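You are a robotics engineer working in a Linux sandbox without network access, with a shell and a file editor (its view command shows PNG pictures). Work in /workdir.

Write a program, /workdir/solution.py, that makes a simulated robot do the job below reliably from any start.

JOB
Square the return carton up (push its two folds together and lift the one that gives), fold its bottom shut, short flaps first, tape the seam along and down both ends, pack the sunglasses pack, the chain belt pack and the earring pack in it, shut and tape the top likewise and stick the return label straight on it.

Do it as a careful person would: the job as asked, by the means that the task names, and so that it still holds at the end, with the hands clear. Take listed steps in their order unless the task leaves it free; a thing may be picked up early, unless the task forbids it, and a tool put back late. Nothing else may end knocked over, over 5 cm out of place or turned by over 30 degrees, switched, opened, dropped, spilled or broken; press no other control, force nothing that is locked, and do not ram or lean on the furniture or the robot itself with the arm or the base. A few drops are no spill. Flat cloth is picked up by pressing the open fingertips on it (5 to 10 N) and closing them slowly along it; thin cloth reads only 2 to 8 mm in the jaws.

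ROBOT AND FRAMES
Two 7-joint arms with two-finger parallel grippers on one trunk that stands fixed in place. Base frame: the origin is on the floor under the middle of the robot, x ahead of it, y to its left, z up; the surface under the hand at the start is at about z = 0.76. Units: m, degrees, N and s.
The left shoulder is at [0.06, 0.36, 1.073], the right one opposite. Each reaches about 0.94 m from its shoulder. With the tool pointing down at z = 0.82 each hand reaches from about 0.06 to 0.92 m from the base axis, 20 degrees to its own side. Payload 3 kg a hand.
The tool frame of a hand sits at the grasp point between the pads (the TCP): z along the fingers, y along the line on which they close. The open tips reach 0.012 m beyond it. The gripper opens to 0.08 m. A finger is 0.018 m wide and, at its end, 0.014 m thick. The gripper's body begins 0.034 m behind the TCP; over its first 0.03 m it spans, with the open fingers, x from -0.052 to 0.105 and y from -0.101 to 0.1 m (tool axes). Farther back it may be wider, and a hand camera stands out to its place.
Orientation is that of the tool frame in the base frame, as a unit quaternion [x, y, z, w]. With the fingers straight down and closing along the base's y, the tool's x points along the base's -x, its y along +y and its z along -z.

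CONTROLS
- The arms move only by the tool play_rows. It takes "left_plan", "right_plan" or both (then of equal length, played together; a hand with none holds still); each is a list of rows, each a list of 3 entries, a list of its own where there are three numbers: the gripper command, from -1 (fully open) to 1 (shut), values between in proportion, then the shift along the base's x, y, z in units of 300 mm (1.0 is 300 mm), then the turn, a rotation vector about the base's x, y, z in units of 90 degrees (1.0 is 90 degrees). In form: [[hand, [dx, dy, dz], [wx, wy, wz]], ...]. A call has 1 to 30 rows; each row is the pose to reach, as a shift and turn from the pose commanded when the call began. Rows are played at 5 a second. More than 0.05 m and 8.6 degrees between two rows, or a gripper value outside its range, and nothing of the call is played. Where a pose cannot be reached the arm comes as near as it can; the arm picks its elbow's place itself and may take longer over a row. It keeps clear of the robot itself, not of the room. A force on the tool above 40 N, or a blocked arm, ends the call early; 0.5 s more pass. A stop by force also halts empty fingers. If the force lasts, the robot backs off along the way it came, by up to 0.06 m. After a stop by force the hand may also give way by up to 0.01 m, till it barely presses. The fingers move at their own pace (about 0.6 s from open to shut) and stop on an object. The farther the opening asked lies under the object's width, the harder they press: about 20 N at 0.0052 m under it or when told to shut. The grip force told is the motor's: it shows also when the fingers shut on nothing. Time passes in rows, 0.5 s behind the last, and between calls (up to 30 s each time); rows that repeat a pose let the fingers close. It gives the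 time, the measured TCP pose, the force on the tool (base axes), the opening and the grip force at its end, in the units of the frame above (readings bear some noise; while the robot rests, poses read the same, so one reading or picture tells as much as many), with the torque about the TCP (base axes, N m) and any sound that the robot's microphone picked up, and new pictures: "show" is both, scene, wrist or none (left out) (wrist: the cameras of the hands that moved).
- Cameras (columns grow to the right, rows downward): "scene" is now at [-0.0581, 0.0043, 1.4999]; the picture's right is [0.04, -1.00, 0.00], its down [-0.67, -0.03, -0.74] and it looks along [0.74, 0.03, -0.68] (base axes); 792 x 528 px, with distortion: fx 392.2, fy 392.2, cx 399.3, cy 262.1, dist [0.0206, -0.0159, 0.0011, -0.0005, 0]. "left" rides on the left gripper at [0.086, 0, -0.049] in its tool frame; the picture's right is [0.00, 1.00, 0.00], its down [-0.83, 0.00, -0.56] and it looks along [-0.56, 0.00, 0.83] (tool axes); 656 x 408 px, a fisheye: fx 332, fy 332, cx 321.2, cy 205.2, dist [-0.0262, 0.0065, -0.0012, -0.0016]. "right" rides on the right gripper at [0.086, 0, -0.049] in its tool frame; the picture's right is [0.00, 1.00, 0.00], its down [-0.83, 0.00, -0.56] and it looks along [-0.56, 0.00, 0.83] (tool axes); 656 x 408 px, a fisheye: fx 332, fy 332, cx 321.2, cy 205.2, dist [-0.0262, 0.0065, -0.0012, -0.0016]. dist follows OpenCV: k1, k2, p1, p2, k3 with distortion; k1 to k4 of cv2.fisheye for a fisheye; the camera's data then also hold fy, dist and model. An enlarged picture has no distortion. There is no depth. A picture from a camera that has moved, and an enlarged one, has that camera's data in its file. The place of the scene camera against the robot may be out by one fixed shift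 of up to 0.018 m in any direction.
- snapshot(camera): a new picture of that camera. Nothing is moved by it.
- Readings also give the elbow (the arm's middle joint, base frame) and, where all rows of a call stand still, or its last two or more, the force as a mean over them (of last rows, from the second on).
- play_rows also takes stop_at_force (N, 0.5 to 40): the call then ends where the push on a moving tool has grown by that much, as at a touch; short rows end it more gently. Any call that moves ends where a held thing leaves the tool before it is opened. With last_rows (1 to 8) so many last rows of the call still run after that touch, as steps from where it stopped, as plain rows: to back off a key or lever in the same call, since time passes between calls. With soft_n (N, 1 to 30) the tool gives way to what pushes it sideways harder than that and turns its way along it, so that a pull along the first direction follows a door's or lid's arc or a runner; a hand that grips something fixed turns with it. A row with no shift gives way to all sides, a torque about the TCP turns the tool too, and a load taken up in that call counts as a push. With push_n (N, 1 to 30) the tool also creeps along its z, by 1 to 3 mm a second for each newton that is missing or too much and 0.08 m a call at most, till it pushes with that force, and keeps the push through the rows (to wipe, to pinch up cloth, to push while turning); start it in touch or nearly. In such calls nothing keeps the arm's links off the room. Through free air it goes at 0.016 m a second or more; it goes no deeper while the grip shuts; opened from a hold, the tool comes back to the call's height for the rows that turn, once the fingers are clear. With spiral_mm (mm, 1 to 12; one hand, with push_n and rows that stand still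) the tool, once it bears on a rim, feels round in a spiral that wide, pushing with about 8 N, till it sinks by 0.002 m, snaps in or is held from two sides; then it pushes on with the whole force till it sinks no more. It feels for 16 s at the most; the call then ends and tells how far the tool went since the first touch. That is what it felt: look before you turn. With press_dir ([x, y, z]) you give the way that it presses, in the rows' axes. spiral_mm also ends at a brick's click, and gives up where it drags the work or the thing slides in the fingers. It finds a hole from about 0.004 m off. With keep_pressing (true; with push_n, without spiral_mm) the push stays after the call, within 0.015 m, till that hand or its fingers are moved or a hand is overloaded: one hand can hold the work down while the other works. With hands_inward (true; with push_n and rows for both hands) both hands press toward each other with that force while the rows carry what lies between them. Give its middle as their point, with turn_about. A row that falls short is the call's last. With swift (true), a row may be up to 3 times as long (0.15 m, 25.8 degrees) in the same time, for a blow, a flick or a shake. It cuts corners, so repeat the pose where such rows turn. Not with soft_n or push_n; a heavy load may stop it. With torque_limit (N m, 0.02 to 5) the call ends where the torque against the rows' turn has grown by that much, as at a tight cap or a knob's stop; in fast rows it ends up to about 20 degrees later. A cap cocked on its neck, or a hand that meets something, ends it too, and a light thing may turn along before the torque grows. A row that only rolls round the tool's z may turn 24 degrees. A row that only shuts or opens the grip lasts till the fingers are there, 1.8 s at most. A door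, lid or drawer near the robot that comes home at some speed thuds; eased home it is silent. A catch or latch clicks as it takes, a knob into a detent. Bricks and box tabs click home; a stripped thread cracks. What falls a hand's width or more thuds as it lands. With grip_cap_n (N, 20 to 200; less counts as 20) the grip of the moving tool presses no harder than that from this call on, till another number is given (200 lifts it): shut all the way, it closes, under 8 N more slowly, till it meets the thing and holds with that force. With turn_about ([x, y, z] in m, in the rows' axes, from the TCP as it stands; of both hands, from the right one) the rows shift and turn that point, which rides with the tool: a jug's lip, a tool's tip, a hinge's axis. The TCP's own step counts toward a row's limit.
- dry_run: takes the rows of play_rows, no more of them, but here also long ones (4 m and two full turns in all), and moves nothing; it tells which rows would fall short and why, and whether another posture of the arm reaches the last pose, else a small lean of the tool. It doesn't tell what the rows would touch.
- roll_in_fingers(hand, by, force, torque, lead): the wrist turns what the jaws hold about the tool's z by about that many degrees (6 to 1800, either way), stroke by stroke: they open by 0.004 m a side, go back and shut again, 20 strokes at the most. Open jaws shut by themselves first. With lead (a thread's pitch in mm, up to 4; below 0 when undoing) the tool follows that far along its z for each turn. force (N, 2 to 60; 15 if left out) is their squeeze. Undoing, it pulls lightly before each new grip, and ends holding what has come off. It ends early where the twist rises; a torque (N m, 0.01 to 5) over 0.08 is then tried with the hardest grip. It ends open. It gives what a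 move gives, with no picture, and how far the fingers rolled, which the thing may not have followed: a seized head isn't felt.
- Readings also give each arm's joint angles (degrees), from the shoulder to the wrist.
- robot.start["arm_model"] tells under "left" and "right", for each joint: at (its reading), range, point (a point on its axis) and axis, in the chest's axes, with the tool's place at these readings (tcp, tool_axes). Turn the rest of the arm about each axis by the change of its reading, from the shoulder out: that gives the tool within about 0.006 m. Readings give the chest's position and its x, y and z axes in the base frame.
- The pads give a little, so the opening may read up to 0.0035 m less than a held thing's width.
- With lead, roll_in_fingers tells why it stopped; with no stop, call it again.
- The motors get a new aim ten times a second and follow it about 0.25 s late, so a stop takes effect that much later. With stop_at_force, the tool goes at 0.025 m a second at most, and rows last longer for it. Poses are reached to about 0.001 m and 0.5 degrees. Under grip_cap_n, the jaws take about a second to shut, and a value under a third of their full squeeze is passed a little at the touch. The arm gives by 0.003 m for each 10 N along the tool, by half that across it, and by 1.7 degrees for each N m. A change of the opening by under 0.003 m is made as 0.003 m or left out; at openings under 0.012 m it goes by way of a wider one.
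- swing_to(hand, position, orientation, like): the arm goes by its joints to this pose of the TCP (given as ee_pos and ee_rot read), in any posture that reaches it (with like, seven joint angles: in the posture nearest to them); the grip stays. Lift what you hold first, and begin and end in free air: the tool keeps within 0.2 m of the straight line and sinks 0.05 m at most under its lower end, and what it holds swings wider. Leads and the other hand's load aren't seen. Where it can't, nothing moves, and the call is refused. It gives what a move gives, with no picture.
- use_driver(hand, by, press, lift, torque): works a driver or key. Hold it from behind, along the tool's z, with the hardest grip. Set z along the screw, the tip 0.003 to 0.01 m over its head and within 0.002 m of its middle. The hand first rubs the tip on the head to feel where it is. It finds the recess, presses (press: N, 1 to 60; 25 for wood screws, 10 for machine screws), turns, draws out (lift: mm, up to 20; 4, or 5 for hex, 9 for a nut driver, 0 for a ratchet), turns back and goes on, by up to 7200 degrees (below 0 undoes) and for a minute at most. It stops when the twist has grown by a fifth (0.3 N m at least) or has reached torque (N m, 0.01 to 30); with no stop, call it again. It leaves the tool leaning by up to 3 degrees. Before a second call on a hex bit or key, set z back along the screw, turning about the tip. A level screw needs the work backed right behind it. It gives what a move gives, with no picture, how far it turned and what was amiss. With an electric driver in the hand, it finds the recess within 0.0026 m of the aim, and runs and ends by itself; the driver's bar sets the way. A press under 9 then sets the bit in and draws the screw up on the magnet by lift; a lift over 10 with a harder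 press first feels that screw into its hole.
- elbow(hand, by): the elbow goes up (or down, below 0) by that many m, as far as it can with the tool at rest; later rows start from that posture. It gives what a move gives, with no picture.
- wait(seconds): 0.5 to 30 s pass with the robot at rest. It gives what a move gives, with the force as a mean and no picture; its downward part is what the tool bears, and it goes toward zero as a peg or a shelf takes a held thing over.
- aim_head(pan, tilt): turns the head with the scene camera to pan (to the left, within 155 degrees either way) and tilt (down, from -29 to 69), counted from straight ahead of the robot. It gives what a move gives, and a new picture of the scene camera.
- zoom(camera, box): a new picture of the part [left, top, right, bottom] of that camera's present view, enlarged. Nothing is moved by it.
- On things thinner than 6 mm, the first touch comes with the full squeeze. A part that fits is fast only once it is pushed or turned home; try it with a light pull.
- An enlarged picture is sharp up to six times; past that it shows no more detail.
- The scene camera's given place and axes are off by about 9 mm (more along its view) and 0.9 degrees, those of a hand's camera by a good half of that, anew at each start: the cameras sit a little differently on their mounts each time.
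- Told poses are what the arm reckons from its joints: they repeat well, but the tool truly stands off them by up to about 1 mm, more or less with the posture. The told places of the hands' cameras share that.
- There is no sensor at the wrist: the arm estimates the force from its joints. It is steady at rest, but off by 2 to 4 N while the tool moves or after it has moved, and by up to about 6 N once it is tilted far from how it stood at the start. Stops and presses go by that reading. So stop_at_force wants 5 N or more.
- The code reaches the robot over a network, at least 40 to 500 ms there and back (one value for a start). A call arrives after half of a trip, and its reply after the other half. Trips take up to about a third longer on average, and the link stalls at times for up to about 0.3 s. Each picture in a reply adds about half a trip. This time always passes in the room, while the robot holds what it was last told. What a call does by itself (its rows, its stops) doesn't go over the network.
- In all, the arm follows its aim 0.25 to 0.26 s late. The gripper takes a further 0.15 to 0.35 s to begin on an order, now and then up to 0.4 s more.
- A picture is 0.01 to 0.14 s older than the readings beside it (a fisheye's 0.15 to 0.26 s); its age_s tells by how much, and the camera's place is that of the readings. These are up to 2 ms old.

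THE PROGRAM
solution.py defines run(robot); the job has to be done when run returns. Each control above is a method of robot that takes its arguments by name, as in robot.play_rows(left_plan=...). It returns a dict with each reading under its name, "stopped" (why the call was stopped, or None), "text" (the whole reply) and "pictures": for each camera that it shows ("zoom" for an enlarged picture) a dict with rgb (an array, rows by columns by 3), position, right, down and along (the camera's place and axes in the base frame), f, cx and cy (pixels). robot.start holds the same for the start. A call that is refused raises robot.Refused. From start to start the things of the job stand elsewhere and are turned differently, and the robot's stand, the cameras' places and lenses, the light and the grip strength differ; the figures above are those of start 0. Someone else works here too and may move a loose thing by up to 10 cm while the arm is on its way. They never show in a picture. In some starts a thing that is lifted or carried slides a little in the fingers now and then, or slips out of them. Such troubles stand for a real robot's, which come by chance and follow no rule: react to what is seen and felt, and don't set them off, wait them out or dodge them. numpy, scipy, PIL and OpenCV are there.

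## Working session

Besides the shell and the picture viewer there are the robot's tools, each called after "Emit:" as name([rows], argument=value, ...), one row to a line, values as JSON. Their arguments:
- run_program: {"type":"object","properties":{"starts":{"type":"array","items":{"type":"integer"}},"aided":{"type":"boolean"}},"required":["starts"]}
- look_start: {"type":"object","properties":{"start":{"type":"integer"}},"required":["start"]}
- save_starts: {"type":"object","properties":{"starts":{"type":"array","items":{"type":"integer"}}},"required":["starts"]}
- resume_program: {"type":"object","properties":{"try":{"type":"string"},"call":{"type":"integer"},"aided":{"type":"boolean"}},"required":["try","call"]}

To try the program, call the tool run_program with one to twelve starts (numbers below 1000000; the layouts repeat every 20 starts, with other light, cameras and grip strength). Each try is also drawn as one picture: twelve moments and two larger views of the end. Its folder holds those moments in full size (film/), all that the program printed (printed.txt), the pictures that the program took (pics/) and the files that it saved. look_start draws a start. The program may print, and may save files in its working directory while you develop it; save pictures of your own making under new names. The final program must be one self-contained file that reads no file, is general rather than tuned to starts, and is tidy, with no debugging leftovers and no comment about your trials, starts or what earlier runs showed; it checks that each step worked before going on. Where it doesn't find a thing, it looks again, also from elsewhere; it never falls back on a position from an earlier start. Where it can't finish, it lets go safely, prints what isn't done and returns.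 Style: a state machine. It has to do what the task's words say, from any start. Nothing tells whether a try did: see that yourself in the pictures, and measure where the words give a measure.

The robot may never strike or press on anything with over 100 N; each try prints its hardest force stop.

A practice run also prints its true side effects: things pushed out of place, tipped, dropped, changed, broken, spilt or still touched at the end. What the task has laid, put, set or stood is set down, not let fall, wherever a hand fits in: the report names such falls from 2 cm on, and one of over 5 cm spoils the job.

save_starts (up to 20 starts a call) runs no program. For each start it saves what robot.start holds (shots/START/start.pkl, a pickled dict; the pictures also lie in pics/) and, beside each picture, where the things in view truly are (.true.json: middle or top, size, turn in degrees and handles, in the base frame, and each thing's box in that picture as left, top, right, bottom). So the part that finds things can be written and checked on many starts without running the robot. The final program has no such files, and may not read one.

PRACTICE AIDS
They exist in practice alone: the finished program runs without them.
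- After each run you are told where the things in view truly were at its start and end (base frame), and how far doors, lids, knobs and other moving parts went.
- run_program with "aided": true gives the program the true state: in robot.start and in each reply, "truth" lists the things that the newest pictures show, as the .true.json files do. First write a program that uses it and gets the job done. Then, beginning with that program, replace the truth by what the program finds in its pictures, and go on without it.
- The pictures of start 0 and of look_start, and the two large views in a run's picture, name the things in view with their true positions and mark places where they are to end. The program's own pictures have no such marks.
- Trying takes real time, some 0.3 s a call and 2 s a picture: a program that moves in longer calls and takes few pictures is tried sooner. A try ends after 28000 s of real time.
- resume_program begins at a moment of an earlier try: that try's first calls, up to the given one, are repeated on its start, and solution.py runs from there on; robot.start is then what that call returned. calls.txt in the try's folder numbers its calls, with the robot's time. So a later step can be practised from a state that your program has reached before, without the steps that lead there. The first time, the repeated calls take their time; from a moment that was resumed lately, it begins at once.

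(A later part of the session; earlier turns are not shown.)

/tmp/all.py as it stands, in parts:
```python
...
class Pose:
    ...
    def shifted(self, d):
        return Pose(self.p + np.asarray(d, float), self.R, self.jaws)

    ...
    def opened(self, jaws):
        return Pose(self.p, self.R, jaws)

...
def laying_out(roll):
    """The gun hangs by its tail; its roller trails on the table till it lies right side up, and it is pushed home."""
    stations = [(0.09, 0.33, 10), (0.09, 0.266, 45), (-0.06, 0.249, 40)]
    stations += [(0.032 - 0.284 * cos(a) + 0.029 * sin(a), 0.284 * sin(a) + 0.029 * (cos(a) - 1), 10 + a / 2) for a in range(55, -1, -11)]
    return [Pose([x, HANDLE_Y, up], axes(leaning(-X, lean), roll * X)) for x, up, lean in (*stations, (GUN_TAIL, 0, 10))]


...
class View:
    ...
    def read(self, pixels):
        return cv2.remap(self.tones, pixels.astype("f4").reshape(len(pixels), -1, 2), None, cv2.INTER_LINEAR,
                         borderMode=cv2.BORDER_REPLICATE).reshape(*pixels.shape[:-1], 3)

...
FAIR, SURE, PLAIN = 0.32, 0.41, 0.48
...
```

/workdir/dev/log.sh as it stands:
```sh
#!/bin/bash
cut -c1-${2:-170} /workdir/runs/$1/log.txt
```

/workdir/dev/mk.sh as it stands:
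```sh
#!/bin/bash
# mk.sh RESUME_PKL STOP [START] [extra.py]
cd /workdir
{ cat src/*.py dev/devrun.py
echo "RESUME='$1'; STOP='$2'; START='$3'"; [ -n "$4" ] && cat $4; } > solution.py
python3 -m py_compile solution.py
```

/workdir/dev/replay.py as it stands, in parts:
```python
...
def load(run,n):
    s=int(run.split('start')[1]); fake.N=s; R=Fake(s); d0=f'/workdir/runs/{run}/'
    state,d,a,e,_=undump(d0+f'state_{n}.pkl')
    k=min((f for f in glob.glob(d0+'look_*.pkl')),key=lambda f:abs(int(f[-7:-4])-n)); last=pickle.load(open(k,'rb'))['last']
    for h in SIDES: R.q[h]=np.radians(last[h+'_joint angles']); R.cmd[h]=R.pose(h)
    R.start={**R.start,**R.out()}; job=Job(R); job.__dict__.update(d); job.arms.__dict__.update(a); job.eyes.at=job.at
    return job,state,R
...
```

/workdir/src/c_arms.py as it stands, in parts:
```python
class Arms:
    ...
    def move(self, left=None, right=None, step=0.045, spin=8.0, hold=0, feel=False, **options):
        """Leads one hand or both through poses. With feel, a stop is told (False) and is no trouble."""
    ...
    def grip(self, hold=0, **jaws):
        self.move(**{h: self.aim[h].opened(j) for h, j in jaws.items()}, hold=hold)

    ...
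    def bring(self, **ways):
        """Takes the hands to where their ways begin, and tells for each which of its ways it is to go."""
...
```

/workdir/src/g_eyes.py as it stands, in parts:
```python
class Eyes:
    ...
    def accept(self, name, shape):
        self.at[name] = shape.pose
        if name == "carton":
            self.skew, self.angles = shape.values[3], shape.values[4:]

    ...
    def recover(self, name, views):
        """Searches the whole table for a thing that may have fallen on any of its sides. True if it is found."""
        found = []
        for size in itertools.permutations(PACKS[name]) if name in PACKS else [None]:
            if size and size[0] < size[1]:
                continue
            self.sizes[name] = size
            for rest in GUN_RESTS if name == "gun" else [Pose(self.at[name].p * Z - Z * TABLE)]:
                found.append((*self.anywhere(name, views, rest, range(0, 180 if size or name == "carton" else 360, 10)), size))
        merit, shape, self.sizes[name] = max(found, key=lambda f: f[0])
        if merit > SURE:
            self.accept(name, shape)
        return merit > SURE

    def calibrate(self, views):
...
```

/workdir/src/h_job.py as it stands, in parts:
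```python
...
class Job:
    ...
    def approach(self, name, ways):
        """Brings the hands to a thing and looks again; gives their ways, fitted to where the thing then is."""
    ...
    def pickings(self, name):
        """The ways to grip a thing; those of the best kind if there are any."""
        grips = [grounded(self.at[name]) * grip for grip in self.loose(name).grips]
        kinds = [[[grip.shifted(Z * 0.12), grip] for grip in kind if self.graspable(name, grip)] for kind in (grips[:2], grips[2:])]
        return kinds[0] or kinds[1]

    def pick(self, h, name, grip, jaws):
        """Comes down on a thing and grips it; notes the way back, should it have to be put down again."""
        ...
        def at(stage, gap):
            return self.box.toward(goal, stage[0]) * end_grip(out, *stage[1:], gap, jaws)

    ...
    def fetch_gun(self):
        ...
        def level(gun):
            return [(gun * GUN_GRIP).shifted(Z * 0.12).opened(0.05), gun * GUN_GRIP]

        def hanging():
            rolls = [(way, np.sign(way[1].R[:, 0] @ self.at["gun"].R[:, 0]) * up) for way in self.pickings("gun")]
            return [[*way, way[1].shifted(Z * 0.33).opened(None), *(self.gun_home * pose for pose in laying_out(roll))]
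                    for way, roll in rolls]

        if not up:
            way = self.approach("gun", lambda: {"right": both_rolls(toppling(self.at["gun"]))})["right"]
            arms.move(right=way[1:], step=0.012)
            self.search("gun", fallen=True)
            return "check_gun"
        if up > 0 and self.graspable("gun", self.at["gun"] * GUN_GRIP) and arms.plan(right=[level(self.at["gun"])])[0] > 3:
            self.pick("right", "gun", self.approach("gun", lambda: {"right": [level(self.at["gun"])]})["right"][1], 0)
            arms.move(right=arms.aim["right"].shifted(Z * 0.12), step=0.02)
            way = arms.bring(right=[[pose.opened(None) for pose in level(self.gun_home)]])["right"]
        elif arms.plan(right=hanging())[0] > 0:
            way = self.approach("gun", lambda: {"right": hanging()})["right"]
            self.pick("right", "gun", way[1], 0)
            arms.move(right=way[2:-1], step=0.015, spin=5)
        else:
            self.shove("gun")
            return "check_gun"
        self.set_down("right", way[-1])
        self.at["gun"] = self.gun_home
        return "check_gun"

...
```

```bash
cd /workdir; python3 - <<'EOF'
import re
p='src/h_job.py'; s=open(p).read()
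old=s[s.index("        def hanging():\n"):s.index("        if not up:\n")]
new='''        def hanging():
            return [[*way, way[1].shifted(Z * 0.33).opened(None)] for way in self.pickings("gun")]

'''
s=s.replace(old,new)
old='''            way = self.approach("gun", lambda: {"right": hanging()})["right"]
            self.pick("right", "gun", way[1], 0)
            arms.move(right=way[2:-1], step=0.015, spin=5)
'''
new='''            _, grip, lifted = self.approach("gun", lambda: {"right": hanging()})["right"]
            self.pick("right", "gun", grip, 0)
            arms.move(right=lifted, step=0.015)
            arms.load["right"] = np.outer(np.linspace(0.05, 0.25, 5), -Z @ grip.R)
            roll = up * np.sign(grip.R[:, 0] @ self.at["gun"].R[:, 0])
            way = arms.bring(right=[[self.gun_home * pose for pose in laying_out(roll)]])["right"]
            arms.move(right=way[1:-1], step=0.015, spin=5)
'''
assert old in s
s=s.replace(old,new)
open(p,'w').write(s)
EOF
dev/mk.sh /workdir/runs/060_start25/state_184.pkl "check_tape" ""; grep -n "" runs/060_start25/calls.txt | sed -n 183,187p | cut -c1-150
```

```text
183:183 392.3 s snapshot
184:184 392.6 s snapshot
185:185 396.0 s swing_to
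186:186 397.2 s play_rows
187:187 397.4 s zoom
```

Emit:
resume_program(try="060_start25", call=184, aided=true)

```text
start 25: the program ran to its end; ended at 992 s after 330 calls; force stops 0; side effects: none; picture: runs/061_start25/film.png
truly, at the start (base frame, m): return carton middle [0.513, -0.127, 0.762], turned -77.0 degrees; sunglasses pack middle [0.629, 0.102, 0.78], turned -91.0 degrees; return carton inside top [0.469, -0.137, 0.843], turned -77.0 degrees; chain belt pack middle [0.461, 0.123, 0.778], turned 66.0 degrees; earring pack middle [0.536, 0.237, 0.774], turned -143.0 degrees; return label middle [0.644, 0.253, 0.835], turned -82.0 degrees; label feeder middle [0.67, 0.257, 0.797], turned -82.0 degrees; return carton back top flap middle [0.637, -0.263, 0.771], turned to 0.0 degrees (shut 90.0, open 0.0); leaflet middle [0.87, -0.15, 0.893], turned -90.0 degrees; return carton back wall middle [0.547, -0.283, 0.771], turned to 178.0 degrees (shut 90.0, open 0.0); return carton front top flap middle [0.602, -0.107, 0.762], turned to 0.0 degrees (shut 90.0, open 0.0); return carton left top flap middle [0.591, -0.079, 0.768], turned to 0.0 degrees (shut 90.0, open 0.0); return carton left wall middle [0.506, -0.098, 0.768], turned to 2.0 degrees (shut 90.0, open 0.0); return carton back bottom flap middle [0.458, -0.303, 0.771], turned to 0.0 degrees (shut 90.0, open 0.0); blue tape gun middle [0.611, -0.505, 0.789], turned 7.0 degrees; return carton front bottom flap middle [0.423, -0.147, 0.762], turned to 0.0 degrees (shut 90.0, open 0.0)
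truly, at the end (base frame, m): return carton middle [0.457, -0.169, 0.891], turned -66.0 degrees; sunglasses pack middle [0.629, 0.102, 0.78], turned -91.0 degrees; return carton inside top [0.532, -0.136, 0.936], turned -66.0 degrees; chain belt pack middle [0.461, 0.123, 0.778], turned 66.0 degrees; earring pack middle [0.536, 0.237, 0.774], turned -143.0 degrees; return label middle [0.644, 0.253, 0.835], turned -82.0 degrees; return carton front bottom flap middle [0.486, -0.157, 0.968], turned to 49.8 degrees (shut 90.0, open 0.0); return carton right bottom flap middle [0.561, -0.201, 0.94], turned to 87.2 degrees (shut 90.0, open 0.0); return carton right wall middle [0.578, -0.238, 0.891], turned to 89.8 degrees (shut 90.0, open 0.0)
truly, parts that move: return carton back top flap turns from 90 (shut) to 0 (open) degrees: 0 at the start, 0 to 1 on the way, 0.5 at the end; return carton back wall turns from 90 (shut) to 0 (open) degrees: 178 at the start, 90.1 to 178 on the way, 90.2 at the end; return carton front top flap turns from 90 (shut) to 0 (open) degrees: 0 at the start, 0 to 1.3 on the way, 1.3 at the end; return carton left top flap turns from 90 (shut) to 0 (open) degrees: 0 at the start, 0 to 0 on the way, -0 at the end; return carton left wall turns from 90 (shut) to 0 (open) degrees: 2 at the start, 2 to 89.9 on the way, 89.8 at the end; return carton back bottom flap turns from 90 (shut) to 0 (open) degrees: 0 at the start, 0 to 90.3 on the way, 49.9 at the end; return carton front bottom flap turns from 90 (shut) to 0 (open) degrees: 0 at the start, 0 to 90.3 on the way, 49.8 at the end; return carton left bottom flap turns from 90 (shut) to 0 (open) degrees: 90 at the start, 87.2 to 90 on the way, 87.2 at the end
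Trouble in fetch_gun: stopped in row 17 (right hand): the held thing left the tool; the commanded pose is now 
Trouble in check_gun: the gun is not where it was
Trouble in check_gun: the gun is not where it was
Trouble in check_gun: the gun is not where it was
Trouble in check_gun: the gun is not where it was
Trouble in check_gun: the gun is not where it was
Trouble in check_gun: the gun is not where it was
Trouble in check_gun: the gun is not where it was
Trouble in check_gun: the gun is not where it was
Trouble in check_gun: the gun is not where it was
Trouble in check_gun: the gun is not where it was
Not done: tape the bottom; pack the sunglasses; pack the chain belt; pack the earring; fold the top shut; tape the top;
```

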